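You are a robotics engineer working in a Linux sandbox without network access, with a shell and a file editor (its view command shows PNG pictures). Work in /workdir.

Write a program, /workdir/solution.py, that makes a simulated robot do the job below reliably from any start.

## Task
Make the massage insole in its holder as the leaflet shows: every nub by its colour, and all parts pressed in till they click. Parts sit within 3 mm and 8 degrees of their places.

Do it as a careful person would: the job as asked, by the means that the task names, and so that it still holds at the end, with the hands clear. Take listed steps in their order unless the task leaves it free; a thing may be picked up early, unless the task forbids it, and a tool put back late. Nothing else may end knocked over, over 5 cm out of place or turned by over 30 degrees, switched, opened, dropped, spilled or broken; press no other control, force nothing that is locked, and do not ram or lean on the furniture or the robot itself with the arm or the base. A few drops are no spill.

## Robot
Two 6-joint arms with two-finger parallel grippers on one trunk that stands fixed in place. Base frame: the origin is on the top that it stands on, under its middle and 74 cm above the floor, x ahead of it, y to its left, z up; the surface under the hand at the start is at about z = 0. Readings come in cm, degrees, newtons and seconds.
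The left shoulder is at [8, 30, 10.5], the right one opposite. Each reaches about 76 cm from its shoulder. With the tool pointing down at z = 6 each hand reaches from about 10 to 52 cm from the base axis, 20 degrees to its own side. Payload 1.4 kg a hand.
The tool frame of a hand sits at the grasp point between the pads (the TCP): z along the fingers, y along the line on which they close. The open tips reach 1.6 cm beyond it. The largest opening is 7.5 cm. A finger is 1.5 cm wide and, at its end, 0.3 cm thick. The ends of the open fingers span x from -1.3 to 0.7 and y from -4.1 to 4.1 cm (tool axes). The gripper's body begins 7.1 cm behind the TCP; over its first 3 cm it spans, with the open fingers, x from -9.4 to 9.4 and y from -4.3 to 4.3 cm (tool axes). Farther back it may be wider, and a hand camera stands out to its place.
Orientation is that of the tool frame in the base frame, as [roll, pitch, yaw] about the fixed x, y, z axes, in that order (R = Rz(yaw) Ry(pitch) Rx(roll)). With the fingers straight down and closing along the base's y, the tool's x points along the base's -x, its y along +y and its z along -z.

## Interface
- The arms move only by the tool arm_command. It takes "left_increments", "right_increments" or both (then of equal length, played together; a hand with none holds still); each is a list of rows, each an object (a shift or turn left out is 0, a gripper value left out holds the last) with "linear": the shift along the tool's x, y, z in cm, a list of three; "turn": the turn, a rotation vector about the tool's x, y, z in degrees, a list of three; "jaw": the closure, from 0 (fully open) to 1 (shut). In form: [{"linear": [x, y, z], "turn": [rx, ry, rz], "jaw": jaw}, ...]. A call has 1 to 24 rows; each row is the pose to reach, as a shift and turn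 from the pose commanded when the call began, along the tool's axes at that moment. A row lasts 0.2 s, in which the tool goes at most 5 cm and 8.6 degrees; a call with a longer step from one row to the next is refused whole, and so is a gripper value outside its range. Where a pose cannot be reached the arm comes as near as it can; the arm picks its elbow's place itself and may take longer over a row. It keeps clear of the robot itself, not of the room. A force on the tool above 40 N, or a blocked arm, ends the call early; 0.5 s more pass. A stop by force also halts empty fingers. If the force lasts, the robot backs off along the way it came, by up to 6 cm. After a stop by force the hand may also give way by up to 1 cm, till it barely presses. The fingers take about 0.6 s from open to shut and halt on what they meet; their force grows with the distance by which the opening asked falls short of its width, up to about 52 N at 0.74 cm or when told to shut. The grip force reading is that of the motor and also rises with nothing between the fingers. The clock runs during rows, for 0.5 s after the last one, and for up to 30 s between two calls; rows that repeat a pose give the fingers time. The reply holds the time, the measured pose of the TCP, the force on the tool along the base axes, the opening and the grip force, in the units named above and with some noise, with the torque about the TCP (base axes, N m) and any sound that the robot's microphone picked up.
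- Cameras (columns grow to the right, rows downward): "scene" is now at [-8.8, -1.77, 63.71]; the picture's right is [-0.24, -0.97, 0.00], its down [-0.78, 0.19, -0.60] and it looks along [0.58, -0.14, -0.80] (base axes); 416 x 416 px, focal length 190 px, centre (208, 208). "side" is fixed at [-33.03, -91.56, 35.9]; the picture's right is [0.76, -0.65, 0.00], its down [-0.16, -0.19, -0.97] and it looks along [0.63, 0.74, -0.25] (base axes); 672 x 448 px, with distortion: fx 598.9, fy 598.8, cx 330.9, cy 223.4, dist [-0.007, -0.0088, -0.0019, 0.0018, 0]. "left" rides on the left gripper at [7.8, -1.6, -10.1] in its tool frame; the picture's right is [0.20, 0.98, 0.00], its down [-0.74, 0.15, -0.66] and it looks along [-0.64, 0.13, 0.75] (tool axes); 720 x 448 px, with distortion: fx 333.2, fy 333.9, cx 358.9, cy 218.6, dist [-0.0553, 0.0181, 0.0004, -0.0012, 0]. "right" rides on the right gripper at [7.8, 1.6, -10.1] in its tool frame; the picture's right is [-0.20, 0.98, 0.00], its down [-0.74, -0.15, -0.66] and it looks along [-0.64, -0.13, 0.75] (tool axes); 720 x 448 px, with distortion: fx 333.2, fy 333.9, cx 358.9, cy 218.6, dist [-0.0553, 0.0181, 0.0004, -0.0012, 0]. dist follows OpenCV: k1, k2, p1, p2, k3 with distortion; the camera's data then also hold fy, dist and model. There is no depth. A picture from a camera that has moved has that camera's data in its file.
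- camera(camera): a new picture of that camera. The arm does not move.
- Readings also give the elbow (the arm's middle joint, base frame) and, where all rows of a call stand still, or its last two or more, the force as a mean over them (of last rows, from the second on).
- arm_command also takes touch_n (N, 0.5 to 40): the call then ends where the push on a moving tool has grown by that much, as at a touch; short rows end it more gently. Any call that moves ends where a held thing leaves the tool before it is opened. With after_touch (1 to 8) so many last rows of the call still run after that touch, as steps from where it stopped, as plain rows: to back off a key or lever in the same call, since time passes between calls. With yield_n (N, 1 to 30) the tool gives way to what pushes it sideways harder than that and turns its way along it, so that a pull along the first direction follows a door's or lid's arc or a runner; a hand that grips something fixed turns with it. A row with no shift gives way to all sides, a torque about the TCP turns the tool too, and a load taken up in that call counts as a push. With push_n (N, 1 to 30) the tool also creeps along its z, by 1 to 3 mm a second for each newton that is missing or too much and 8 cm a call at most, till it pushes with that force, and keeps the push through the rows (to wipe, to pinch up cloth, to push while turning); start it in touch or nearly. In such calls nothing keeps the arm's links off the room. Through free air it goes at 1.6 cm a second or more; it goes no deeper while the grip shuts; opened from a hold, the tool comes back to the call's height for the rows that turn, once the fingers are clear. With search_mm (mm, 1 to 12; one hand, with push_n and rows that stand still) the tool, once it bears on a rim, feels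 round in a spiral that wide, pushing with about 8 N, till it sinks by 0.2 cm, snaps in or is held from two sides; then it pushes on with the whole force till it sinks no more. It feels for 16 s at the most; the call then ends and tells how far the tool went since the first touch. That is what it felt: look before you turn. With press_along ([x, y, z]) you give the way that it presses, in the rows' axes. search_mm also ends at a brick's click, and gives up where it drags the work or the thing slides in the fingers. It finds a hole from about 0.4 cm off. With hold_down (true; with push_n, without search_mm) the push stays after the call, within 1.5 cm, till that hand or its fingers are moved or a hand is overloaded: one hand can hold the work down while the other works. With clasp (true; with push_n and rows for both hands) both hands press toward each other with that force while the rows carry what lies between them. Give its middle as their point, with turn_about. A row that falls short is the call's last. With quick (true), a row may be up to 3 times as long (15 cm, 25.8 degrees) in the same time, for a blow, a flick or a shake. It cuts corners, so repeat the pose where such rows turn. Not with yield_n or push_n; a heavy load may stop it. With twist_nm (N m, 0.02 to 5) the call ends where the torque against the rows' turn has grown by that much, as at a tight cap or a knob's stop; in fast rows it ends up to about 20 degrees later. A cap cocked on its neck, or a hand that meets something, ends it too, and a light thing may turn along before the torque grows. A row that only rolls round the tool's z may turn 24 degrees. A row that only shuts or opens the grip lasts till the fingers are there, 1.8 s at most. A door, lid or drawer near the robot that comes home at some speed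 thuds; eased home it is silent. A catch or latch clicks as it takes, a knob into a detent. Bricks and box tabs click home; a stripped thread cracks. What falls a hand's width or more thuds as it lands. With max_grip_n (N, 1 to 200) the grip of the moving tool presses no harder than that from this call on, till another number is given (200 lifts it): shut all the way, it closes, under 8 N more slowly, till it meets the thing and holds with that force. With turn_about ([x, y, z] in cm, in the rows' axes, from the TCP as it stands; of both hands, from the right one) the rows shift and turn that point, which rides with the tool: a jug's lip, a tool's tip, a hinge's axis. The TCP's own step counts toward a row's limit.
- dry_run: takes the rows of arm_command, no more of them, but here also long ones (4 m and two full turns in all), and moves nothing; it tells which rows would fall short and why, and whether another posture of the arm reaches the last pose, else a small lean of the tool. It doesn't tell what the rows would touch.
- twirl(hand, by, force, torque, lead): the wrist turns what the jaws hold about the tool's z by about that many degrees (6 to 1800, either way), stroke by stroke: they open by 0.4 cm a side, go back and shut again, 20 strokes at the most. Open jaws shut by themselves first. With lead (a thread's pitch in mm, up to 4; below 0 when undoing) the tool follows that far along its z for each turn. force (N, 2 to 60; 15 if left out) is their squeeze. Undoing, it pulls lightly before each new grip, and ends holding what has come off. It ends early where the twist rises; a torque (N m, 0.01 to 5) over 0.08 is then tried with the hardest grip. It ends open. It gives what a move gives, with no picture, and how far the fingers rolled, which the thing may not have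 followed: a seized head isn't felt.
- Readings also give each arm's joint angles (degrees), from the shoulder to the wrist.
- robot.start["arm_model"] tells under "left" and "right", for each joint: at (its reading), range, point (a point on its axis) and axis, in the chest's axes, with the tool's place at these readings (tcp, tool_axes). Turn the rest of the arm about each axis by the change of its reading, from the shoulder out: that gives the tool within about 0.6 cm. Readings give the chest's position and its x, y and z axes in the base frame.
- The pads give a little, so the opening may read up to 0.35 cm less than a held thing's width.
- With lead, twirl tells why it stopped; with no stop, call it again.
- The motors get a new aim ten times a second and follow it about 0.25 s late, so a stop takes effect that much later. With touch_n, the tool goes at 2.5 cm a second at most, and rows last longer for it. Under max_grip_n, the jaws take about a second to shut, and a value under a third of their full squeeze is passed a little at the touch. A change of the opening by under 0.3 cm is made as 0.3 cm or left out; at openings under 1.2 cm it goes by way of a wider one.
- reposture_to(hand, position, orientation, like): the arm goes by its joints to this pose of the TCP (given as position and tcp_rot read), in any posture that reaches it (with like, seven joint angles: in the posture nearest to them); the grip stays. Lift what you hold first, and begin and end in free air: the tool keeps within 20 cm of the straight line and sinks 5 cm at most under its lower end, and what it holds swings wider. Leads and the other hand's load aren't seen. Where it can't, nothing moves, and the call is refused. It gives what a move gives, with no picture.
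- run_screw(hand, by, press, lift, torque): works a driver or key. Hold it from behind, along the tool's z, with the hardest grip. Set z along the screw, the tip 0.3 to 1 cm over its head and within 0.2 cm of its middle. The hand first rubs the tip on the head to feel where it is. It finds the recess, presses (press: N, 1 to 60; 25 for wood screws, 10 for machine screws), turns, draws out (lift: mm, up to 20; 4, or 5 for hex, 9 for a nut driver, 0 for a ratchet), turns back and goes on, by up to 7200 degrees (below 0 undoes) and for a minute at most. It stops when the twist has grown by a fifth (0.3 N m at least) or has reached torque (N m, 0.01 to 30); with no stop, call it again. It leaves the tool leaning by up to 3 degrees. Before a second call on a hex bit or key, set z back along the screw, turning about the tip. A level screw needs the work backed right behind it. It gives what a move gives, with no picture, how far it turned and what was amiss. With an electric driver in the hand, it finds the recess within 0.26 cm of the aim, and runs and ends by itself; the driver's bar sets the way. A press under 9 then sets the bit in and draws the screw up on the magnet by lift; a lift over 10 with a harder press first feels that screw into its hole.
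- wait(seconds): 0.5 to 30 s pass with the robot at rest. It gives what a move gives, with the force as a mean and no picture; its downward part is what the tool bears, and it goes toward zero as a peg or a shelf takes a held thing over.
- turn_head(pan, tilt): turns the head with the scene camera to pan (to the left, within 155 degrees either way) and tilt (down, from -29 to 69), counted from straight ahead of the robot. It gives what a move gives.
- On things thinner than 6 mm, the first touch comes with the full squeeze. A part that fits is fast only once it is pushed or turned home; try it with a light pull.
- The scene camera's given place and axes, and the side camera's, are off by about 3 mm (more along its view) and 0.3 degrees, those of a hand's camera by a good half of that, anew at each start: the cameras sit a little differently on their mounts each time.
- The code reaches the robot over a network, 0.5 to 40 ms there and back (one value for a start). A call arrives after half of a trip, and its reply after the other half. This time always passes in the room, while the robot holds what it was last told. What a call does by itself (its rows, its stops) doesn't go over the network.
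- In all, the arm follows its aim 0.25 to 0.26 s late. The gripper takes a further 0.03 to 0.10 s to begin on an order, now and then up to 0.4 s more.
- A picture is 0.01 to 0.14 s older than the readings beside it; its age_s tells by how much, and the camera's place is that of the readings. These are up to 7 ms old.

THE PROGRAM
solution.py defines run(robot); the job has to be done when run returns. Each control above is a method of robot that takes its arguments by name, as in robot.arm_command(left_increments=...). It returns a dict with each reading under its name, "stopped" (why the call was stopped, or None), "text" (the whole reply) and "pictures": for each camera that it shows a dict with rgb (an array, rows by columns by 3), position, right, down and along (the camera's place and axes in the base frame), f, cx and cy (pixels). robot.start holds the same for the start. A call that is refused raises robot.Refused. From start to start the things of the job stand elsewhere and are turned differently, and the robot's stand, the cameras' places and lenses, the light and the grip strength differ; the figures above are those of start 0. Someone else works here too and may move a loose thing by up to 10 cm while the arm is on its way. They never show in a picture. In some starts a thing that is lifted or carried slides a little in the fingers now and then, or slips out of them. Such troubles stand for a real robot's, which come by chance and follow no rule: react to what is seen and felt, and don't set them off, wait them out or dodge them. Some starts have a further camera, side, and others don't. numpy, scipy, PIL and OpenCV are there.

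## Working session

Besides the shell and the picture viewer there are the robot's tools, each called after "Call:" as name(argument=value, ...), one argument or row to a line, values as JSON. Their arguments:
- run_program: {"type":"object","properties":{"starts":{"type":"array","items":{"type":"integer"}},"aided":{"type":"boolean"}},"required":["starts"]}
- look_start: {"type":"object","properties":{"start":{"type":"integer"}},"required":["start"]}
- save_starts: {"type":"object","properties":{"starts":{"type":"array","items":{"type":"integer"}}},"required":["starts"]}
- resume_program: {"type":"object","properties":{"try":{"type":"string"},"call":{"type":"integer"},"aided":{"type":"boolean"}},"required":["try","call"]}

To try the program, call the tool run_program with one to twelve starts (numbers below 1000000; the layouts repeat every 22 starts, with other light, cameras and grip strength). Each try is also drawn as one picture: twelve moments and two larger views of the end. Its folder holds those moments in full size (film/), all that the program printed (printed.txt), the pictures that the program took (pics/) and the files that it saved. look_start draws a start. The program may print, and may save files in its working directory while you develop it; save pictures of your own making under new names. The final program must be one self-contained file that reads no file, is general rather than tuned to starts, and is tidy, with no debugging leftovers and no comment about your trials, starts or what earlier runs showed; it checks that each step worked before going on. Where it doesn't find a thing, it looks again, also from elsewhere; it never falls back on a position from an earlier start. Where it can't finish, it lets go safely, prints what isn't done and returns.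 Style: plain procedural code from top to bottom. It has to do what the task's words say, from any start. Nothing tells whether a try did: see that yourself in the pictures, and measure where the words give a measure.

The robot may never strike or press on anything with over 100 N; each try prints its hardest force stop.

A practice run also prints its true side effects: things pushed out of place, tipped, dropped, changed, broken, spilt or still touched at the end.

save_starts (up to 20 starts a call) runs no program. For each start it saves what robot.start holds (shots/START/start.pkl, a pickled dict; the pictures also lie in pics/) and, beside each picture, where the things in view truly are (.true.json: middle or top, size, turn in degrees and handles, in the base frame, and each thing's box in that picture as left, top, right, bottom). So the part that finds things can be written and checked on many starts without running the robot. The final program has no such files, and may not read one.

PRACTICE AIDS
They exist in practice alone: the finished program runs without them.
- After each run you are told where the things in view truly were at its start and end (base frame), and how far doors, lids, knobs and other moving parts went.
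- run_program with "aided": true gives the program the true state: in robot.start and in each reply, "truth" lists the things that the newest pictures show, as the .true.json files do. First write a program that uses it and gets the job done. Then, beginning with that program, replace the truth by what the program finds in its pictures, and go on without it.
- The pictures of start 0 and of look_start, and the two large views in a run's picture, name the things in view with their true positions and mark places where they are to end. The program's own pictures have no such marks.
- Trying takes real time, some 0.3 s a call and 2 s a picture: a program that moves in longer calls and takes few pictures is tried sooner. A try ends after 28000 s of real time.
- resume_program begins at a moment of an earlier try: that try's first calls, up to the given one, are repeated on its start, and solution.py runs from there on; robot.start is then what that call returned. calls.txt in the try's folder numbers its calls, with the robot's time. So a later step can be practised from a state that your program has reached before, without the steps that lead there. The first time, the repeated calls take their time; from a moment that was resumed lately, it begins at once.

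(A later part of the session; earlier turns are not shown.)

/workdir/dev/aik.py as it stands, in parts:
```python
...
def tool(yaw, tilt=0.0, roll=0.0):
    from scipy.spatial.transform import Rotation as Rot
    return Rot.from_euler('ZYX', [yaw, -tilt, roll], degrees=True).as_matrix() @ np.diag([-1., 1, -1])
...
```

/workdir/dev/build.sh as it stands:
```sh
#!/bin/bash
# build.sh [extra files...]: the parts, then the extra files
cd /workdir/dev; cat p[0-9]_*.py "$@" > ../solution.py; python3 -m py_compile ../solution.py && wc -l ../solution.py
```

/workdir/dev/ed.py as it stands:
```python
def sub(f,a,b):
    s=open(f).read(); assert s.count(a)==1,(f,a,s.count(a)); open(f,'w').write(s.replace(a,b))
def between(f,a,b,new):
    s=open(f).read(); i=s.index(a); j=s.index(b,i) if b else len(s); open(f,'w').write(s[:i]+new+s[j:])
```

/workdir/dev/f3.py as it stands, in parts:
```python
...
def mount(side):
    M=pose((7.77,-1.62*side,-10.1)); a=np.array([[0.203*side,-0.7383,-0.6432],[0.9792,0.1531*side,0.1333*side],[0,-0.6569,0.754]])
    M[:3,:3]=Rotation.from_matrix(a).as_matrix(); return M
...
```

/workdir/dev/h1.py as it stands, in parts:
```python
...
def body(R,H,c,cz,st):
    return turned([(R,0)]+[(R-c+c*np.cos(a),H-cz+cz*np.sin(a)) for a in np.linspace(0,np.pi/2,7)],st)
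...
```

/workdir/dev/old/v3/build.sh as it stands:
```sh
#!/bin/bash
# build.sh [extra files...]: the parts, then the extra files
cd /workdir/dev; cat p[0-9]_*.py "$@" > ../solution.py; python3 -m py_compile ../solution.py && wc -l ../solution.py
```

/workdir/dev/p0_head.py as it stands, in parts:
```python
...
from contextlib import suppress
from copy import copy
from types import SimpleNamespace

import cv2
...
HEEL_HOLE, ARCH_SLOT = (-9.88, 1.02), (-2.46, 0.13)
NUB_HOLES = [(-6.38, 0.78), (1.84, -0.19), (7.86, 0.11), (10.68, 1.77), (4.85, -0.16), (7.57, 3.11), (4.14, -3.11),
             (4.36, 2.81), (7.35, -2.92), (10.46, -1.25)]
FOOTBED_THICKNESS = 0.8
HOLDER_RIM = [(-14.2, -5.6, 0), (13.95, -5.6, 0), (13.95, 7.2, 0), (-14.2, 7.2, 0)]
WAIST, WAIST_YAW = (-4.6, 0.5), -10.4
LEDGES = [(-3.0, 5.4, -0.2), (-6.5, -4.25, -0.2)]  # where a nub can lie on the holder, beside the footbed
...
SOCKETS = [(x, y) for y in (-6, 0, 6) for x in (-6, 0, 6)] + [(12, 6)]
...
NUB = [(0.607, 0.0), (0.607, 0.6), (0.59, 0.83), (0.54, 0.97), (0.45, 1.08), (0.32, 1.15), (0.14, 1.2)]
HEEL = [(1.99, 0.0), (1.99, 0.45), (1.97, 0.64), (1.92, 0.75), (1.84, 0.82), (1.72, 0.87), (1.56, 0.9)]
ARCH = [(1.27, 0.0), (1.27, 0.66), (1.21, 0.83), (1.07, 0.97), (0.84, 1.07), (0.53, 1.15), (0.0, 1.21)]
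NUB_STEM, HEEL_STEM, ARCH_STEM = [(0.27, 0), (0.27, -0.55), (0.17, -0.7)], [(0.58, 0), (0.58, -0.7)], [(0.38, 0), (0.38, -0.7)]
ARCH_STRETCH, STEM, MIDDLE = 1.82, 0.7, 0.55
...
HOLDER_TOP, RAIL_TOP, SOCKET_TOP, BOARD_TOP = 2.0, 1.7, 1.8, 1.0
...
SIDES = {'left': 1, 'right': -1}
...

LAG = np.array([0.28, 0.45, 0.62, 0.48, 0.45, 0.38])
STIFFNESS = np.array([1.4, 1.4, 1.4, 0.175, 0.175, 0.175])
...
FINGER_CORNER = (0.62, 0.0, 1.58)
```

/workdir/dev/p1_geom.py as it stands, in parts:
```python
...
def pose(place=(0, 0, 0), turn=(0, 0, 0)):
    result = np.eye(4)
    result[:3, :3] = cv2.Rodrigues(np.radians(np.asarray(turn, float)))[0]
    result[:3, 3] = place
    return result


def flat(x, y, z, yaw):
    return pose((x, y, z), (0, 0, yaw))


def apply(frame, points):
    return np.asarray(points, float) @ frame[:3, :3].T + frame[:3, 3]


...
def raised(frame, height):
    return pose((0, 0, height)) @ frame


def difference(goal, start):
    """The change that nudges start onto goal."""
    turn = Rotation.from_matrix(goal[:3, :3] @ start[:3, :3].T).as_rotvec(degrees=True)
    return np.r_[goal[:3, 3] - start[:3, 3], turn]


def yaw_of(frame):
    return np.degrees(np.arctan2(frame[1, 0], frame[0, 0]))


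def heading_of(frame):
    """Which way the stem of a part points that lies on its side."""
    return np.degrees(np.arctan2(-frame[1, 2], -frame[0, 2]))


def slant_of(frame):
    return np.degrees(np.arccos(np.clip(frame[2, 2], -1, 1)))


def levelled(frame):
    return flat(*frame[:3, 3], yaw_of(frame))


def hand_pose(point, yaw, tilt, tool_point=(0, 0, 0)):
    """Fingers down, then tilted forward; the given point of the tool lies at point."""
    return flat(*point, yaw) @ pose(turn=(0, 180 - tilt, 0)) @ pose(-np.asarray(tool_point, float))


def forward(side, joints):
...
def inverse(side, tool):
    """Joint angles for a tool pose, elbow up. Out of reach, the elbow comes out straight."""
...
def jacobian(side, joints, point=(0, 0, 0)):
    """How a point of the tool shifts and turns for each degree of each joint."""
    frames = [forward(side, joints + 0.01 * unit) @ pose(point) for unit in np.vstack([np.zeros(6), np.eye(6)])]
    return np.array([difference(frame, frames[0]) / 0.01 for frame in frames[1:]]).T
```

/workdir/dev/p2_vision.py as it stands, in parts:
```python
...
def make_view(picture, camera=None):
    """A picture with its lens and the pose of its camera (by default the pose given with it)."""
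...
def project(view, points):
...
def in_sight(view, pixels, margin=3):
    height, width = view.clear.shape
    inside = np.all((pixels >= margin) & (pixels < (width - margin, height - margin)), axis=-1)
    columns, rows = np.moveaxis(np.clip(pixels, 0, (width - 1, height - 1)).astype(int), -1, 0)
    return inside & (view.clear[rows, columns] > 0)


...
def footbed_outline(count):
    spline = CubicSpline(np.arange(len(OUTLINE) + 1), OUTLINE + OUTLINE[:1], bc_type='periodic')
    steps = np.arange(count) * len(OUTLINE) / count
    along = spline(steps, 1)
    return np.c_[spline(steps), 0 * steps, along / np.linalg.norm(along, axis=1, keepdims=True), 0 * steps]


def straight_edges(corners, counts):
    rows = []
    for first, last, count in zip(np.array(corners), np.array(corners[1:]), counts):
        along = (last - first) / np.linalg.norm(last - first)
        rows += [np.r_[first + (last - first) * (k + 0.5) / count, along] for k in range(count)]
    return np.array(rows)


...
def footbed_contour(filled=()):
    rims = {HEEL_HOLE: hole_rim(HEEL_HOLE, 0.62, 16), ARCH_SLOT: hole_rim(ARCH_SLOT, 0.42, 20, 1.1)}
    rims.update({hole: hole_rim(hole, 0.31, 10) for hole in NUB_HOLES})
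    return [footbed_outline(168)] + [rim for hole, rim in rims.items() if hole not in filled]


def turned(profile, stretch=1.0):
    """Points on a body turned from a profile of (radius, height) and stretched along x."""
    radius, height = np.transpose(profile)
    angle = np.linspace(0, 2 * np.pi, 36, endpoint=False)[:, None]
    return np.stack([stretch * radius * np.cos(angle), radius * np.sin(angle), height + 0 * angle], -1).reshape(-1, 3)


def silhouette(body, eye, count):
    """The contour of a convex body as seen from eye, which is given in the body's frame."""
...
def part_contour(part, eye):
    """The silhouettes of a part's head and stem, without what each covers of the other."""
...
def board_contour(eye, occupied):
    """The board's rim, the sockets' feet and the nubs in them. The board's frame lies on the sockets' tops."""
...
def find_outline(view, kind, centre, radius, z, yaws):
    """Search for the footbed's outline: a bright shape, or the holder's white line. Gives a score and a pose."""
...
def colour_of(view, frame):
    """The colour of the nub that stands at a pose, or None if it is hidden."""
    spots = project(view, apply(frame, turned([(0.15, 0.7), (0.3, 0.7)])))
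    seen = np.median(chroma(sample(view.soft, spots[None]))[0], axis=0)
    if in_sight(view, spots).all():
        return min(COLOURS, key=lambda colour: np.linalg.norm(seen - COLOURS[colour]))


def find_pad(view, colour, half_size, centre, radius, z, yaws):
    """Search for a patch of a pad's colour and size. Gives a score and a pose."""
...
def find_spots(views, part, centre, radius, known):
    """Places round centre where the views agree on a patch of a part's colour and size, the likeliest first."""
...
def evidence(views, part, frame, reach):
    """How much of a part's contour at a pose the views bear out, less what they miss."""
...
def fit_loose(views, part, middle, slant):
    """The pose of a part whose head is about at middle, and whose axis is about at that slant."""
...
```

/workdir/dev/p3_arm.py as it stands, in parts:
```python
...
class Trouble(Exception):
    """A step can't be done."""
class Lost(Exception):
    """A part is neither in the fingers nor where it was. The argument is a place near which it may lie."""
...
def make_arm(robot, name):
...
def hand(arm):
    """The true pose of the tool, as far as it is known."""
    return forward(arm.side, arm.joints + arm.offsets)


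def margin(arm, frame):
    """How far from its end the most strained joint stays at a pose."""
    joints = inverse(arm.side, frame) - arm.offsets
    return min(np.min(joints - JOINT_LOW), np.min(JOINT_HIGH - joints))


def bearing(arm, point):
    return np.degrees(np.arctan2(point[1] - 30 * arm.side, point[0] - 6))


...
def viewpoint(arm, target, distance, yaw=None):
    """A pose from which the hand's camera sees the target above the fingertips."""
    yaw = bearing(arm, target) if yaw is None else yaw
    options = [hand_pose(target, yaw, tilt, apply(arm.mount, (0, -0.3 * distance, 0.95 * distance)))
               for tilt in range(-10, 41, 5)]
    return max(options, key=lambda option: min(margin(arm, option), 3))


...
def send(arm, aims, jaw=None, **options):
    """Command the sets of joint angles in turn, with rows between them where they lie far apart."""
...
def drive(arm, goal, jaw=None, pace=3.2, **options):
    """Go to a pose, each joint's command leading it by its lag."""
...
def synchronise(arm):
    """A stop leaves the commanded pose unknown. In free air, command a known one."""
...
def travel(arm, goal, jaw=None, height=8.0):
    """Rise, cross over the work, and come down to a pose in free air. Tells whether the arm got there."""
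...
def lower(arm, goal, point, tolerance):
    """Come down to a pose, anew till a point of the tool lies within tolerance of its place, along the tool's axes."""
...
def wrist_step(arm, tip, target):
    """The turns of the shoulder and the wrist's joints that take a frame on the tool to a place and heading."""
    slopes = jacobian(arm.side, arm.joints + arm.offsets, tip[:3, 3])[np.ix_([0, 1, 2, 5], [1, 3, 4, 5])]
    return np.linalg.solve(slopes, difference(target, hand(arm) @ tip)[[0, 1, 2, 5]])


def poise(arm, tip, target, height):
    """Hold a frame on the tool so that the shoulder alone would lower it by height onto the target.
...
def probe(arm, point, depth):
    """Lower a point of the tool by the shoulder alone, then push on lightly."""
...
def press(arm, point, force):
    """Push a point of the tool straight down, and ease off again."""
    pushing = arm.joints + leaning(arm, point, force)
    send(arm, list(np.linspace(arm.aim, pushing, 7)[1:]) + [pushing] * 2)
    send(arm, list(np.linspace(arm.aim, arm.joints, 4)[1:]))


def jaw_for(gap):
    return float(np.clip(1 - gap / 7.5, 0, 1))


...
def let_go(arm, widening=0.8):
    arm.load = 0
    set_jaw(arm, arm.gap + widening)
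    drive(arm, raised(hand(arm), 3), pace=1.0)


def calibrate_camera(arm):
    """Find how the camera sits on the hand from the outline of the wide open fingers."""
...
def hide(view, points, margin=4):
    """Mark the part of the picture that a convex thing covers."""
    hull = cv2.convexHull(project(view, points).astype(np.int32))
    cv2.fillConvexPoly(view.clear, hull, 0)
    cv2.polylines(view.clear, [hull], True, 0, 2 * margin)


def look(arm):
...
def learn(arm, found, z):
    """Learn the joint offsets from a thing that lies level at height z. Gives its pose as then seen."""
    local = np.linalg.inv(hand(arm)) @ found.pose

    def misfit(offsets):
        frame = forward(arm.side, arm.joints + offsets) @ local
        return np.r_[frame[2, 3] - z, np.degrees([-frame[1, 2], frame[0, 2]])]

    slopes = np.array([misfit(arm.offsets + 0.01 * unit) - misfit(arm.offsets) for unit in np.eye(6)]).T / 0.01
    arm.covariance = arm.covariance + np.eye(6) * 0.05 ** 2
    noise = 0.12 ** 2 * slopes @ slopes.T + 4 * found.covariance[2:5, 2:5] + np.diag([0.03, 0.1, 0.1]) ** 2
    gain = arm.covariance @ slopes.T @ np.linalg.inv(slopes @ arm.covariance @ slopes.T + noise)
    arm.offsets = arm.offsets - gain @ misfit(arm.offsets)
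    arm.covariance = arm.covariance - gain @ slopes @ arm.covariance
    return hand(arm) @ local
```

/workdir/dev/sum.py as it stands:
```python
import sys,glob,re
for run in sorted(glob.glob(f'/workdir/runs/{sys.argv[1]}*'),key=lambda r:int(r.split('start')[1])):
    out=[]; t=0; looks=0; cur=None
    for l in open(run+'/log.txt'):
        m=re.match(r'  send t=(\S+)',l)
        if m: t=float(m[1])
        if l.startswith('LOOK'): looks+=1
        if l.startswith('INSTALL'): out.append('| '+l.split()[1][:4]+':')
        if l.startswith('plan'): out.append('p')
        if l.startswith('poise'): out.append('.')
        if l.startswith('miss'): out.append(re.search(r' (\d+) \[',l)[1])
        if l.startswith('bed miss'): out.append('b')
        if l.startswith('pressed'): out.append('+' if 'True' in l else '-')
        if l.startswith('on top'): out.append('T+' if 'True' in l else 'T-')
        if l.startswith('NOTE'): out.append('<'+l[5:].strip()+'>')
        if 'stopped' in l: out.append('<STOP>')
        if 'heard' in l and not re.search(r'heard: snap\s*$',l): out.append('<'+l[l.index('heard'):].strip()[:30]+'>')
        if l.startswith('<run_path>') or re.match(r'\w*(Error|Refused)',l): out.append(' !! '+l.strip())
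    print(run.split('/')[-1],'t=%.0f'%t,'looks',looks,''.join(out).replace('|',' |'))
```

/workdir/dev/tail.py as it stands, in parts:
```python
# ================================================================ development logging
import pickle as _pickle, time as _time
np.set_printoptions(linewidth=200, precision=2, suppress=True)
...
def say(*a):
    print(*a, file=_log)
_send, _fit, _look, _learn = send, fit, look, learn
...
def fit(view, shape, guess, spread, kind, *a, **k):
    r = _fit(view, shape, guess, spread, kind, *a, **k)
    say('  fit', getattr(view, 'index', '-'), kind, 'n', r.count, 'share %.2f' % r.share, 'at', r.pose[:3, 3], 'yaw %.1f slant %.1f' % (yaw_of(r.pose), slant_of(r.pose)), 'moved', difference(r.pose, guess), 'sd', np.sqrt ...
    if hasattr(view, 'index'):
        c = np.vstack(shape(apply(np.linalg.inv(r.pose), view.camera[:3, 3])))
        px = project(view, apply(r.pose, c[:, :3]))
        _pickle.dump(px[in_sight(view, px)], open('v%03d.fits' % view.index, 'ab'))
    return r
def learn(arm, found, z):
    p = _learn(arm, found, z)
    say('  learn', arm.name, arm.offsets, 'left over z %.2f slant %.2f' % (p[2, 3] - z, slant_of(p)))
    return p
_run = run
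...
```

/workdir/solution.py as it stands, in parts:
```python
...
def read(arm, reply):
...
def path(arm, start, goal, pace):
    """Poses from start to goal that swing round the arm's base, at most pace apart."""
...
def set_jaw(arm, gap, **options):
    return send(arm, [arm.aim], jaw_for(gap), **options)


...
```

```bash
cd /workdir/dev; cat > p4_things.py <<'E'


# ---------------------------------------------------------------- keeping track of things
# Each arm remembers where it saw a thing, and from which joint angles, so that its own errors cancel.

def make_thing(name, z, shape, kind, search, least, **more):
    """A thing to look for. Unless it has fallen, it lies level at height z."""
    thing = SimpleNamespace(name=name, z=z, shape=shape, kind=kind, search=search, least=least, slides=0,
                            large=True, fallen=False, rough=None, seen={})
    vars(thing).update(more)
    return thing


def make_pad(name, colour, body):
    return make_thing(name, SOCKET_TOP, lambda eye: [silhouette(body, eye, 60)], colour,
                      lambda view, *area: find_pad(view, colour, body[:, :2].max(0), *area), 30, large=False)


def where(arm, thing):
    if arm.name not in thing.seen:
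        return thing.rough
    joints, local = thing.seen[arm.name]
    return forward(arm.side, joints + arm.offsets) @ local


def remember(arm, thing, frame):
    thing.seen[arm.name] = arm.joints, np.linalg.inv(hand(arm)) @ frame


def sight(work, arm, thing, view):
    """Find a thing in a picture: where it was, else round about. Tells whether it was found."""
    last, lean = where(arm, thing), 6 if thing.fallen else 3
    for radius, turn in ((0, 0), (4, 8), (18, 40))[arm.name not in thing.seen:3 if thing.search else 1]:
        guess, spread, reaches = last, [0.5, 0.5, 0.5, 1, 1, 1], (16, 8, 5, 3, 2, 2)
        if radius:
            guess = thing.search(view, last[:2, 3], radius, thing.z, yaw_of(last) + np.arange(-turn, turn + 1, 2))[1]
            spread, reaches = [1, 1, 1, lean, lean, 3], (22, 14, 10, 6, 4, 2, 2)
        if not thing.large:
            spread = np.r_[spread[:2], 0.25, 0.5, 0.5, spread[5]]
        elif not radius and np.abs(arm.joints - thing.seen[arm.name][0]).max() < 8:
            spread = [0.15, 0.15, 0.1, 0.3, 0.3, 0.3]
        masked = copy(view)
        masked.clear = view.clear.copy()
        for part in work.parts if thing is work.bed else []:
            if part.seated:
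                hide(masked, apply(guess @ part.seat, part.body), 6)
        found = fit(masked, thing.shape, guess, spread, thing.kind, reaches, thing.slides)
        least = thing.least if radius else min(thing.least, 25)
        if found.share > (0.6 if thing.fallen else 0.75) and found.count > least and (thing.fallen or slant_of(found.pose) < 10):
            if np.linalg.norm(difference(found.pose, last)[:2]) > 3:
                thing.seen = {}
                say('NOTE moved', thing.name, difference(found.pose, last)[:2])  #DBG
            remember(arm, thing, found.pose)
            if thing.large and not thing.fallen:
                learn(arm, found, thing.z)
            place = where(arm, thing)
            thing.rough = place if thing.fallen else flat(*place[:2, 3], thing.z, yaw_of(place))
            for socket in work.nubs if thing is work.board else []:
                work.nubs[socket] = colour_of(view, found.pose @ pose((*socket, 0))) or work.nubs[socket]
            return True
    return False


def survey(work, things):
    """Search the whole table for things with the head's camera. What is hidden keeps its last known place."""
    view = make_view(work.robot.camera(camera='scene')['pictures']['scene'])
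    for thing in things:
        score, place = thing.search(view, np.array([28.0, 0.0]), 48, thing.z, np.arange(-42, 43, 3))
        say('survey', thing.name, '%.2f' % score, place[:3, 3], '%.0f' % yaw_of(place))  #DBG
        thing.seen = {}
        if score > (0.3 if thing.large else 0.55) and place[0, 3] > 8:
            thing.rough = place


def bring(work, arm, goal, jaw=None, height=8.0):
    """Park the other arm and travel to a pose."""
    for other in work.arms:
        if other is not arm and np.linalg.norm(difference(other.home, hand(other))[:3]) > 3:
            travel(other, other.home, height=11)
    work.arm = arm
    if not (travel(arm, goal, jaw, height) or travel(arm, goal, jaw, height + 3)):
        raise Trouble(f'the {arm.name} arm is blocked')


def look_at(work, arm, target, distance, turn):
    bring(work, arm, viewpoint(arm, target, distance, bearing(arm, target) + turn), None if arm.load else 0.0, 11)
    return look(arm)


def locate(work, arm, thing):
    """Look for a thing from above, from more than one side, and with the head's camera if that fails."""
    for attempt, (distance, turn) in enumerate(((27, 0), (36, 30), (30, 0), (36, -30))):
        if attempt == 2:
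            travel(arm, arm.home, height=11)
            survey(work, [thing])
        if sight(work, arm, thing, look_at(work, arm, thing.rough[:3, 3], distance, turn)):
            return
    raise Trouble(f'the {thing.name} is not to be found') if thing.large else Lost(thing.rough[:3, 3])


def scan(work, part, place, distance, radius):
    """Search round a place for a loose part, from three sides. Gives the evidence for it and its pose."""
    arm, target, views = work.arm, np.r_[place[:2], max(place[2], 2)], []
    for turn in (40, -40, 0):
        views.append(look_at(work, arm, target, distance, turn))
    for thing in (work.bed, work.board):
        if in_sight(views[-1], project(views[-1], thing.rough[:3, 3]), -100):
            sight(work, arm, thing, views[-1])
    known = [apply(where(arm, work.board), (*socket, 0)) for socket in work.nubs]
    known += [apply(where(arm, work.bed), other.seat[:3, 3]) for other in work.parts
              if other.seated or other.colour == 'green' and part.nub]
    known = known * part.nub + [np.zeros(3)]
    frames = [fit_loose(views, part, spot, slant) for spot in find_spots(views, part, target, radius, known)
              for slant in (0, 90)[:1 + part.nub]]
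    scores = [evidence(views, part, frame, 4)
              * (np.linalg.norm((apply(frame, (0, 0, MIDDLE)) - known)[:, :2], axis=1).min() > 0.8) for frame in frames]
    say('scan', part.name, np.array(scores), apply(frames[np.argmax(scores)], (0, 0, MIDDLE)), 'slant %.0f heading %.0f' % (slant_of(frames[np.argmax(scores)]), heading_of(frames[np.argmax(scores)])))  #DBG
    return max(scores), frames[np.argmax(scores)]


def find_loose(work, part, place):
    """Find a part that has come loose near a place, and make it its own source."""
    for distance, radius in ((27, 11), (38, 22)):
        frame = scan(work, part, np.r_[place[:2], 2], distance, radius)[1]
        score, frame = scan(work, part, apply(frame, (0, 0, MIDDLE)), 19, 2)
        if score > (0.3 if part.nub else 0.1):
            break
    else:
        raise Trouble(f'the {part.name} is lost')
    if slant_of(frame) < 35:
        turn = yaw_of(work.bed.rough) - yaw_of(frame)
        frame = frame @ flat(0, 0, 0, 180 * round(turn / 180) if part.colour == 'orange' else turn)
        frame = levelled(frame) if slant_of(frame) < 9 else frame
    part.source = make_thing(part.name, frame[2, 3], lambda eye: part_contour(part, eye), part.colour, None, 8,
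                             large=False, fallen=True, rough=frame)
    remember(work.arm, part.source, frame)
E
cat > p5_grips.py <<'E'


# ---------------------------------------------------------------- gripping
# A grip names the arm, the tool's pose in the part's frame (taking), the part's width between the fingers, and
# the pose that the part is to get in the footbed's frame (seat).

def grip_pose(seat, yaw, tilt):
    """The tool's pose with the fingertips round a seat and just clear of it."""
    return hand_pose(apply(flat(*seat, yaw), (0.01 * tilt - 0.52, 0, 0.24)), yaw, tilt, FINGER_CORNER)


def comfort(arm, tool):
    """How well a pose suits an arm: off the ends of its joints, elbow bent, clear of both arms' bases."""
    joints = inverse(arm.side, tool) - arm.offsets
    camera = np.hypot(*(apply(tool, arm.mount[:3, 3])[:2] - (6, 30 * arm.side)))
    other = np.hypot(*(tool[:2, 3] - (6, -30 * arm.side)))
    return (min(margin(arm, tool), 5) + 0.15 * min(inverse(arm.side, raised(tool, 2))[2], 45) + min(camera - 13, 0)
            + min(other - 23, 0) - 0.01 * abs(joints[5]))


def crowding(work, tool, width):
    """How much closer than they should the fingers come to the seated parts. The pose is in the footbed's frame."""
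    fingers = apply(tool, [(x, side * (width / 2 + 0.45), 0.7) for x in np.linspace(-1.3, 0.7, 6) for side in (1, -1)])
    gaps = [(np.linalg.norm((fingers - part.seat[:3, 3])[:, :2] / part.half_size, axis=1).min() - 1) * part.half_size[1]
            for part in work.parts if part.seated]
    return 0.5 - min(gaps + [0.5])


def ease_of_taking(work, arm, part, tool, width):
    if not part.source.fallen:
        return comfort(arm, tool)
    blocked = sum(abs(tool[:3, 1] @ closing) > 0.85 for closing in part.blocked)
    return comfort(arm, tool) - 15 * crowding(work, np.linalg.inv(work.bed.rough) @ tool, width + 0.5) - 10 * blocked


def plan_upright(work, part, source, base):
    """Choose the arm and the grip for a part that stands at the pose source. Its seat lies in the frame base."""
    best = None
    for arm in [work.arm] if part.source.fallen else work.arms:
        for tilt in range(0, 37, 3):
            grips = [(grip_pose(part.grip_at, turn, tilt), width) for turn, width in zip(part.turns, part.widths)]
            taking = np.array([ease_of_taking(work, arm, part, source @ grip, width) for grip, width in grips])
            seating = np.array([comfort(arm, base @ part.seat @ grip) - 15 * crowding(work, part.seat @ grip, width)
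                                for grip, width in grips])
            if not part.nub:
                taking = seating = np.minimum(taking, seating)
            score = min(taking.max(), seating.max()) + 0.1 * (taking.max() + seating.max()) - 0.08 * tilt
            if best is None or score > best.score:
                turn = part.turns[seating.argmax()] - part.turns[taking.argmax()]
                best = SimpleNamespace(score=score, arm=arm, way='upright', taking=grips[taking.argmax()][0],
                                       width=grips[taking.argmax()][1], seat=part.seat @ flat(0, 0, 0, turn))
                best.tilt = tilt  #DBG
    return best


def raking_pose(middle, heading):
    """A pose that takes a lying nub aslant from behind its head, so that it can be turned upright in the air."""
    return hand_pose(middle, heading, RAKE, (0.25, 0, 1.35))


def plan_upending(work, part, source, base):
    """Choose the grip for a nub that lies ready on a ledge."""
    taking = np.linalg.inv(source) @ raking_pose(apply(source, (0, 0, MIDDLE)), heading_of(source))
    seats = [part.seat @ flat(0, 0, 0, turn) @ pose(turn=-6 * taking[:3, 1]) for turn in range(0, 360, 10)]
    seat = max(seats, key=lambda seat: comfort(work.arm, base @ seat @ taking) - 15 * crowding(work, seat @ taking, 1.2))
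    return SimpleNamespace(arm=work.arm, way='upending', taking=taking, width=1.2, seat=seat)


def plan_shifting(work, part, source, base):
    """Choose the grip that brings a lying nub to a ledge, with its stem as near toward the toes as can be."""
    arm, best = work.arm, None
    ledge = max(LEDGES, key=lambda ledge: comfort(arm, base @ raking_pose(ledge, 0)))
    for turn, width, middle in ((0, 1.2, MIDDLE), (180, 1.2, MIDDLE), (90, 1.9, 0.25), (-90, 1.9, 0.25)):
        for tilt, heading in product((0, 10, 20), range(-105, 106, 15)):
            taking = hand_pose(apply(source, (0, 0, middle)), heading_of(source) + turn, tilt, (0.1, 0, 1.15))
            setting = hand_pose(ledge, heading + turn, tilt, (0.1, 0, 1.15))
            score = (min(ease_of_taking(work, arm, part, taking, width), comfort(arm, base @ setting))
                     - 0.05 * (tilt + abs(heading)) - 6 * width)
            if best is None or score > best.score:
                best = SimpleNamespace(score=score, arm=arm, way='shifting', taking=np.linalg.inv(source) @ taking,
                                       width=width, seat=setting @ np.linalg.inv(taking) @ source)
    return best


def plan(work, part, source, base):
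    """Choose how to take a part, by the way it stands or lies."""
    lying = np.linalg.inv(base) @ source @ pose((0, 0, MIDDLE))
    if slant_of(source) < 35:
        grip = plan_upright(work, part, source, base)
    elif not part.nub:
        raise Trouble(f'the {part.name} has turned over')
    elif np.linalg.norm(lying[:3, 3] - LEDGES, axis=1).min() < 1.2 and abs(heading_of(lying)) < 25:
        grip = plan_upending(work, part, source, base)
    else:
        grip = plan_shifting(work, part, source, base)
    say('plan', part.name, grip.way, grip.arm.name, 'score %.1f' % getattr(grip, 'score', 0), 'tilt', getattr(grip, 'tilt', '-'), 'joints', inverse(grip.arm.side, source @ grip.taking), inverse(grip.arm.side, base @ grip.seat @ grip.taking))  #DBG
    if min(margin(grip.arm, frame @ grip.taking) for frame in (source, base @ grip.seat)) < -3:
        raise Trouble(f'no arm reaches both the {part.name} and its place')
    return grip


def next_socket(work, part):
    """The socket of the next nub of a part's colour."""
    sockets = [socket for colour in (part.colour, None) for socket in work.nubs if work.nubs[socket] == colour]
    if not sockets:
        raise Lost(work.board.rough[:3, 3])
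    return sockets[0]


def reach_for(work, part):
    """Bring the open fingers round a part. Gives the grip and the part's pose."""
    source, base = part.source, work.holder if part is work.parts[0] else work.bed
    for _ in range(8):
        socket = next_socket(work, part) if source is work.board else (0, 0)
        spot = pose((*socket, 0))
        grip = plan(work, part, source.rough @ spot, base.rough)
        arm = grip.arm
        unseen = [thing for thing in (base, source) if arm.name not in thing.seen]
        if unseen:
            for thing in unseen:
                locate(work, arm, thing)
            continue
        opening = grip.width + (1.4 if part.nub else 2.0)
        bring(work, arm, raised(where(arm, source) @ spot @ grip.taking, 2.3), jaw_for(opening))
        if not sight(work, arm, source, look(arm)):
            if not source.search:
                break
            source.seen = {}
            continue
        goal = where(arm, source) @ spot @ grip.taking
        miss = difference(raised(goal, 2.3), hand(arm))
        if np.linalg.norm(miss[:3]) > 0.9 or np.linalg.norm(miss[3:]) > 6:
            continue
        if source is work.board and work.nubs[socket] != part.colour:
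            continue
        if not lower(arm, goal, FINGER_CORNER, (0.25, 0.4, 0.16)):
            part.blocked.append(goal[:3, 1])
        elif sight(work, arm, source, look(arm)):
            if source is work.board:
                del work.nubs[socket]
            return grip, where(arm, source) @ spot
        drive(arm, raised(goal, 2.3))
    raise Lost(apply(source.rough, spot[:3, 3]))


def take(work, part):
    """Pick a part up. Gives the grip, with the part's pose in the tool's frame as held."""
    grip, place = reach_for(work, part)
    arm, part.blocked = grip.arm, []
    send(arm, [0.3 * arm.aim + 0.7 * arm.joints] * 4, 1.0, max_grip_n=part.squeeze)
    if not 0.6 * grip.width < arm.gap < grip.width + 0.25:
        let_go(arm, grip.width + 1.4 - arm.gap)
        raise Lost(place[:3, 3])
    grip.held = np.linalg.inv(hand(arm)) @ place
    say('held', grip.held[:3, 3], 'wanted', np.linalg.inv(grip.taking)[:3, 3])  #DBG
    grip.held[1, 3] -= apply(grip.held, part.grip_at)[1]
    grip.grasped, arm.load = grip.held, arm.gap
    drive(arm, raised(hand(arm), 3.5), pace=1.2)
    return grip


def look_in_hand(work, grip, part):
    """Take a picture, measure the held part in it and mask it out."""
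    arm = grip.arm
    view = look(arm)
    local = copy(view)
    local.camera = arm.mount
    if part is work.parts[0]:
        squash = np.array([1, min(arm.gap / grip.width, 1), 1])
        fits = [fit(local, lambda eye: [rows * np.tile(squash, 2) for rows in footbed_contour()], grip.held,
                    [0.4, 0.2, 0.4, 2, 4, 2], 'bright', (reach, 12, 8, 5, 3, 2, 2)) for reach in (20, 45)]
    else:
        spread = [0.05, 0.03, 0.05, 0.3, 0.3, 0.3] if part.source is work.board else [0.1, 0.05, 0.1, 0.4, 0.4, 1]
        fits = [fit(local, lambda eye: part_contour(part, eye), grip.grasped, scale, part.colour, reaches)
                for scale, reaches in ((spread, (8, 5, 3, 2, 2)), ([0.3, 0.1, 0.3, 1, 5, 4], (18, 12, 8, 5, 3, 2, 2)))]
    found = fits[int(fits[1].share > fits[0].share + 0.1)]
    if found.share > 0.6:
        if np.linalg.norm(difference(found.pose, grip.held)[:3]) > 0.2 or found is fits[1]: say('NOTE slid', found is fits[1], difference(found.pose, grip.held))  #DBG
        grip.held = found.pose
    else: say('NOTE lost in hand')  #DBG
    if part is work.parts[0]:
        cv2.fillPoly(view.clear, [project(local, apply(grip.held, part.body * (squash + 0.03))).astype(np.int32)], 0)
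    else:
        hide(local, apply(grip.held, np.vstack([part.body, part.stem])), 7)
    return view
E
git mv 2>/dev/null; rm p5_steps.py; cat > p6_steps.py <<'E'


# ---------------------------------------------------------------- the steps

def carry_footbed(work, part):
    """Take the footbed, line it up over the holder and set it down between the pins."""
    grip = take(work, part)
    arm, holder = grip.arm, work.holder

    def goal():
        return where(arm, holder) @ part.seat @ np.linalg.inv(grip.held)

    aside = 8 if hand(arm)[1, 3] > goal()[1, 3] else -8
    bring(work, arm, pose((0, aside, 3.5)) @ goal(), height=7.5)
    sight(work, arm, holder, look_in_hand(work, grip, part))
    bring(work, arm, raised(goal(), 1.8), height=7.5)
    for _ in range(6):
        view = look_in_hand(work, grip, part)
        rim = fit(view, lambda eye: [straight_edges(HOLDER_RIM, (60, 20, 60))], where(arm, holder),
                  [0.02, 0.2, 0.1, 0.2, 0.2, 0.5], 'any', (8, 5, 3, 2, 2))
        seat = (rim.pose if rim.share > 0.6 else where(arm, holder)) @ part.seat
        miss = difference(seat, hand(arm) @ grip.held)
        say('bed miss', miss)  #DBG
        if np.hypot(*miss[3:5]) > 2.5 or np.hypot(*miss[:2]) > 1:
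            drive(arm, raised(hand(arm), 2))
            drive(arm, raised(goal(), 1.8), pace=1.2)
        elif np.hypot(*miss[:2]) > 0.12 or abs(miss[5]) > 0.5:
            poise(arm, grip.held, raised(seat, 0.9), 0.7)
        else:
            break
    drive(arm, raised(hand(arm), seat[2, 3] - (hand(arm) @ grip.held)[2, 3] - 0.1), pace=0.5)
    let_go(arm, 7.5)


def lay_footbed(work, part):
    """Lay the footbed into the holder, anew till it lies flat between the pins."""
    bed = work.bed
    for _ in range(4):
        try:
            carry_footbed(work, part)
            place = work.holder.rough[:3, 3]
        except Lost as lost:
            place = lost.args[0]
            say('NOTE lost at', place)  #DBG
        bed.z, bed.fallen, bed.seen = HOLDER_TOP + FOOTBED_THICKNESS, True, {}
        bed.rough = flat(*place[:2], bed.z, yaw_of(work.holder.rough))
        locate(work, work.arm, bed)
        miss = apply(bed.rough, part.body) - apply(where(work.arm, work.holder) @ part.seat, part.body)
        say('bed lies', np.abs(miss).max(0))  #DBG
        if np.all(np.abs(miss) < (0.8, 0.8, 0.45)):
            bed.fallen, bed.rough = False, flat(*bed.rough[:2, 3], bed.z, yaw_of(bed.rough))
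            return
    raise Trouble('the footbed does not lie in the holder')


def insert(work, grip, part):
    """Set a held part's stem into its hole, by light touches that are each checked in a picture."""
    arm, bed, failures = grip.arm, work.bed, 0
    for _ in range(3):
        joints = inverse(arm.side, where(arm, bed) @ grip.seat @ np.linalg.inv(grip.held))
        joints[1] += 2.3 / jacobian(arm.side, joints)[2, 1]
        bring(work, arm, forward(arm.side, joints))
        aside, lead = np.zeros(3), np.zeros(3)
        for touches in range(7):
            if not sight(work, arm, bed, look_in_hand(work, grip, part)):
                locate(work, arm, bed)
                break
            tip, hole = grip.held @ pose((0, 0, -STEM)), where(arm, bed) @ grip.seat
            miss = difference(hole, hand(arm) @ tip)
            say('miss', part.name, touches, miss, 'in tool', miss[:3] @ hand(arm)[:3, :3], 'held', grip.held[:3, 3])  #DBG
            if miss[2] > 0.4 and np.hypot(*miss[:2]) < 0.45:
                return True
            if np.hypot(*wrist_step(arm, tip, hole)[1:3]) > 3 or np.hypot(*miss[3:5]) > 6 or touches == 6:
                break
            if touches:
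                lead += np.clip(0.5 * (miss[:3] + aside), -0.12, 0.12) * (1, 1, 0)
                aside = apply(flat(0, 0, 0, 137 * failures), (0.06 * np.sqrt(failures), 0, 0))
                failures += 1
            poise(arm, tip, pose(aside + lead) @ hole, 0.55)
            probe(arm, tip[:3, 3], (hand(arm) @ tip - hole)[2, 3] + 0.1)
    return False


def set_down(work, grip):
    """Set a held part down at the grip's seat, and let go."""
    arm = grip.arm
    bring(work, arm, raised(where(arm, work.bed) @ grip.seat @ grip.taking, 2.3))
    sight(work, arm, work.bed, look(arm))
    lower(arm, where(arm, work.bed) @ grip.seat @ grip.taking, FINGER_CORNER, (0.35, 0.35, 0.25))
    let_go(arm)


def press_on_top(work, part):
    """Press a part that stands in its hole with the shut fingertips. Tells whether it clicked."""
    arm, tips = work.arm, (0, 0, 1.6)
    top = apply(part.seat, (0, 0, part.body[:, 2].max() + 0.15))
    for force in (22, 27):
        tilt, turn = max(product((0, 10, 20), range(-90, 91, 15)), key=lambda option: comfort(
            arm, work.bed.rough @ hand_pose(top, option[1], option[0], tips)) - 0.08 * option[0])
        local = hand_pose(top, turn, tilt, tips)
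        bring(work, arm, raised(where(arm, work.bed) @ local, 2), 1.0)
        if not sight(work, arm, work.bed, look(arm)):
            locate(work, arm, work.bed)
            continue
        if lower(arm, raised(where(arm, work.bed) @ local, 0.3), tips, (0.2, 0.2, 0.25)):
            probe(arm, tips, 0.4)
            press(arm, tips, force)
        drive(arm, raised(hand(arm), 2.5))
        say('on top', force, arm.clicked)  #DBG
        if arm.clicked:
            return True
    return False


def stands_in_hole(work, part):
    miss = difference(part.source.rough, where(work.arm, work.bed) @ part.seat)
    return part.source.fallen and np.all(np.abs(miss[:3]) < 0.45) and slant_of(part.source.rough) < 9


def try_to_seat(work, part):
    """Take a part to its hole and press it in. Tells whether it clicked; if not, it lies near the hand."""
    if stands_in_hole(work, part):
        return work.arm.clicked or press_on_top(work, part)
    grip = take(work, part)
    arm = grip.arm
    arm.clicked = False
    if grip.way == 'shifting' or not insert(work, grip, part):
        set_down(work, grip)
        return False
    if grip.way == 'upright':
        press(arm, grip.held[:3, 3], 23)
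    let_go(arm)
    say('pressed', part.name, arm.clicked)  #DBG
    return arm.clicked or press_on_top(work, part)


def install(work, part):
    """Seat a part. If it gets lost on the way or does not click, find it and go on from where it lies."""
    say('INSTALL', part.name)  #DBG
    work.arm.clicked = False
    for _ in range(9):
        try:
            if try_to_seat(work, part):
                part.seated = True
                return
            place = hand(work.arm)[:3, 3]
        except Lost as lost:
            place = lost.args[0]
            say('NOTE lost at', place)  #DBG
        find_loose(work, part, place)
    raise Trouble(f'the {part.name} does not click in')


def make_part(name, colour, source, seat, body, stem, turns, widths, **more):
    """A part, with the turns at which the fingers can take it and its width at each."""
    part = SimpleNamespace(name=name, colour=colour, source=source, seat=pose(seat), body=body, stem=stem,
                           half_size=body[:, :2].max(0), turns=turns, widths=np.broadcast_to(widths, len(turns)),
                           nub=False, grip_at=(0, 0, 0), squeeze=35, seated=False, blocked=[])
    vars(part).update(more)
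    return part


def make_work(robot):
    """The arms, the things to look for, and the parts in the order in which they go in."""
    arms = [make_arm(robot, name) for name in SIDES]
    work = SimpleNamespace(robot=robot, arms=arms, arm=arms[0], nubs=dict.fromkeys(SOCKETS))
    work.holder = make_thing('holder', HOLDER_TOP, lambda eye: [footbed_outline(168) * (0.99, 0.985, 1, 1, 1, 1)],
                             'line', lambda view, *area: find_outline(view, 'line', *area), 30)
    work.bed = make_thing('footbed', RAIL_TOP + FOOTBED_THICKNESS, lambda eye: footbed_contour(), 'bright',
                          lambda view, *area: find_outline(view, 'bright', *area), 50)
    work.board = make_thing('nub board', SOCKET_TOP, lambda eye: board_contour(eye, work.nubs), 'any', find_board, 40,
                            slides=2)
    heel, arch, around = turned(HEEL), turned(ARCH, ARCH_STRETCH), np.arange(-135, 136, 15)
    work.pads = [make_pad('heel cushion', 'green', heel), make_pad('arch support', 'orange', arch)]
    nubs = [make_part(colour + ' nub', colour, work.board, (*hole, 0), turned(NUB), turned(NUB_STEM), around, 1.2,
                      nub=True) for hole, colour in zip(NUB_HOLES, 4 * ['black'] + 3 * ['blue'] + 3 * ['yellow'])]
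    work.parts = [make_part('footbed', 'bright', work.bed, (0, 0, FOOTBED_THICKNESS), footbed_outline(60)[:, :3], None,
                            [WAIST_YAW], 6.3, grip_at=(*WAIST, -FOOTBED_THICKNESS), squeeze=20),
                  nubs[0],
                  make_part('heel cushion', 'green', work.pads[0], (*HEEL_HOLE, 0), heel, turned(HEEL_STEM), around, 4),
                  make_part('arch support', 'orange', work.pads[1], (*ARCH_SLOT, 0), arch, turned(ARCH_STEM, 4),
                            [-90, 0, 90], [4.8, 2.6, 4.8]),
                  *nubs[1:]]
    return work


def prepare(work):
    """Check the hands' cameras, and find out roughly where everything is."""
    for arm in work.arms:
        synchronise(arm)
        calibrate_camera(arm)
    survey(work, [work.holder, work.bed, work.board])
    for pad in work.pads:
        pad.rough = work.bed.rough
    survey(work, work.pads)


def run(robot):
    work = make_work(robot)
    prepare(work)
    lay_footbed(work, work.parts[0])
    for part in work.parts[1:]:
        install(work, part)
    for arm in work.arms:
        travel(arm, arm.home, height=11)
E
python3 - <<'E'
from ed import *
sub('p0_head.py',"from copy import copy\n","from copy import copy\nfrom itertools import product\n")
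sub('p0_head.py',"LAG = np.array","RAKE = 48\n\nLAG = np.array")
sub('p3_arm.py','''Gives its pose as then seen."""''','"""')
sub('p3_arm.py',"height z. \"\"\"","height z.\"\"\"")
sub('p3_arm.py',"\n    return hand(arm) @ local","")
sub('tail.py',"""    p = _learn(arm, found, z)
    say('  learn', arm.name, arm.offsets, 'left over z %.2f slant %.2f' % (p[2, 3] - z, slant_of(p)))
    return p""","""    local = np.linalg.inv(hand(arm)) @ found.pose
    _learn(arm, found, z); p = hand(arm) @ local
    say('  learn', arm.name, arm.offsets, 'left over z %.2f slant %.2f' % (p[2, 3] - z, slant_of(p)))""")
sub('tail.py',"    say('  fit', getattr","    if sys._getframe(1).f_code.co_name == '<listcomp>' and sys._getframe(2).f_code.co_name == 'fit_loose' or sys._getframe(1).f_code.co_name == 'fit_loose': return r\n    say('  fit', getattr")
sub('tail.py',"import pickle as _pickle, time as _time","import pickle as _pickle, time as _time, sys")
sub('sum.py',"        if l.startswith('NOTE')","        if l.startswith('bed lies'): out.append(l[8:].strip())\n        if l.startswith('scan'): out.append('S')\n        if l.startswith('NOTE')")
sub('sum.py',"out.append('p')","out.append('u' if 'upending' in l else 's' if 'shifting' in l else 'p')")
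E
./build.sh tail.py; tail -12 p3_arm.py
```

```text
1326 ../solution.py
    local = np.linalg.inv(hand(arm)) @ found.pose

    def misfit(offsets):
        frame = forward(arm.side, arm.joints + offsets) @ local
        return np.r_[frame[2, 3] - z, np.degrees([-frame[1, 2], frame[0, 2]])]

    slopes = np.array([misfit(arm.offsets + 0.01 * unit) - misfit(arm.offsets) for unit in np.eye(6)]).T / 0.01
    arm.covariance = arm.covariance + np.eye(6) * 0.05 ** 2
    noise = 0.12 ** 2 * slopes @ slopes.T + 4 * found.covariance[2:5, 2:5] + np.diag([0.03, 0.1, 0.1]) ** 2
    gain = arm.covariance @ slopes.T @ np.linalg.inv(slopes @ arm.covariance @ slopes.T + noise)
    arm.offsets = arm.offsets - gain @ misfit(arm.offsets)
    arm.covariance = arm.covariance - gain @ slopes @ arm.covariance
```

```bash
cd /workdir/dev; python3 - <<'E'
from ed import *
sub('p4_things.py',"        if in_sight(views[-1], project(views[-1], thing.rough[:3, 3]), -100):","        if arm.name in thing.seen and np.linalg.norm(thing.rough[:3, 3] - target) < 22:")
between('p6_steps.py',"def set_down(","def press_on_top",'''def set_down(work, grip, place):
    """Set a held part down at a pose in the footbed's frame, and let go."""
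    arm, local = grip.arm, place @ np.linalg.inv(grip.held)
    bring(work, arm, raised(where(arm, work.bed) @ local, 2.3))
    sight(work, arm, work.bed, look(arm))
    lower(arm, where(arm, work.bed) @ local, FINGER_CORNER, (0.35, 0.35, 0.25))
    let_go(arm)


''')
between('p6_steps.py',"    if grip.way == 'shifting' or not","    say('pressed'","""    if grip.way == 'shifting':
        set_down(work, grip, grip.seat)
        return False
    if not insert(work, grip, part):
        set_down(work, grip, raised(grip.seat, STEM))
        return False
    press(arm, grip.held[:3, 3], 23 if grip.way == 'upright' else 4)
    let_go(arm)
""")
sub('p6_steps.py',"    work.arm.clicked = False\n    for _ in range(9):","    for arm in work.arms:\n        arm.clicked = False\n    for _ in range(9):")
between('p6_steps.py',"def prepare(work):","    for arm in work.arms:\n        travel(arm, arm.home, height=11)\n",'''def prepare(work):
    """Check the hands' cameras, and find out roughly where everything is."""
    for arm in work.arms:
        synchronise(arm)
        calibrate_camera(arm)
    missing = [work.holder, work.bed, work.board]
    survey(work, missing)
    for pan in (0, 25, -25):
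        missing = [thing for thing in missing if thing.rough is None]
        if missing:
            work.robot.turn_head(pan=pan, tilt=55)
            survey(work, missing)
    for thing in missing:
        if thing.rough is None:
            raise Trouble(f'the {thing.name} is not to be seen')
    for pad in work.pads:
        pad.rough = work.bed.rough
    survey(work, work.pads)


def withdraw(arm):
    """Put down what the hand may still hold, and take it clear of the work."""
    if arm.load:
        with suppress(Lost):
            drive(arm, raised(hand(arm), 2 - hand(arm)[2, 3]), pace=0.5, touch_n=12)
        let_go(arm)
    travel(arm, arm.home, height=11)


def run(robot):
    work = make_work(robot)
    pending = list(work.parts)
    try:
        prepare(work)
        lay_footbed(work, pending[0])
        del pending[0]
        while pending:
            install(work, pending[0])
            del pending[0]
    except (Trouble, robot.Refused) as trouble:
        print(f'Stopped: {trouble}. Not done:', ', '.join(part.name for part in pending))
        say('NOTE stopped', trouble)  #DBG
    for arm in work.arms:
        with suppress(robot.Refused):
            withdraw(arm)
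@@@''')
s=open('p6_steps.py').read(); open('p6_steps.py','w').write(s[:s.index('@@@')])
E
cat > ex10.py <<'E'


# staged drops
_insert, _dropped, _rng = insert, set(), [None]
_WHICH = range(1, 13)
def insert(work, grip, part):
    k = [p is part for p in work.parts].index(True)
    arm, robot = grip.arm, work.robot
    if _rng[0] is None: _rng[0] = np.random.default_rng(int(abs(robot.start['left_position'][0]) * 100) + 1)
    rng = _rng[0]
    if k in _dropped or k not in _WHICH:
        return _insert(work, grip, part)
    _dropped.add(k)
    goal = where(arm, work.bed) @ grip.seat @ np.linalg.inv(grip.held)
    arm.load = 0
    mode = rng.choice(['hover', 'transit', 'low'], p=[.3, .5, .2])
    if mode == 'transit':
        drive(arm, raised(hand(arm), 8 - hand(arm)[2, 3]))
        frames = path(arm, hand(arm), raised(goal, 8 - goal[2, 3]), 3.2)
        cut = int(rng.integers(1, len(frames) - 1))
        back, rows = np.linalg.inv(forward(arm.side, arm.aim)), []
        for i, f in enumerate(frames[:cut + 2]):
            arm.aim = inverse(arm.side, f) - arm.offsets
            step = difference(back @ forward(arm.side, arm.aim), np.eye(4))
            rows.append({'linear': step[:3].tolist(), 'turn': step[3:].tolist()} | ({'jaw': jaw_for(arm.gap + .45)} if i >= cut else {}))
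        read(arm, robot.arm_command(**{arm.name + '_increments': rows}))
    else:
        bring(work, arm, pose((*rng.normal(0, .2, 2), 2.3 if mode == 'hover' else 1.3)) @ goal)
        set_jaw(arm, arm.gap + .45)
    say('NOTE staged', mode)
    arm.aim, arm.synced = arm.joints, False
    raise Lost(hand(arm)[:3, 3])
E
./build.sh tail.py ex10.py; tail -32 p6_steps.py | head -8; python3 -m pyflakes ../solution.py 2>&1 | head
```

```text
1387 ../solution.py
        if thing.rough is None:
            raise Trouble(f'the {thing.name} is not to be seen')
    for pad in work.pads:
        pad.rough = work.bed.rough
    survey(work, work.pads)


def withdraw(arm):
python3.13: No module named pyflakes
```

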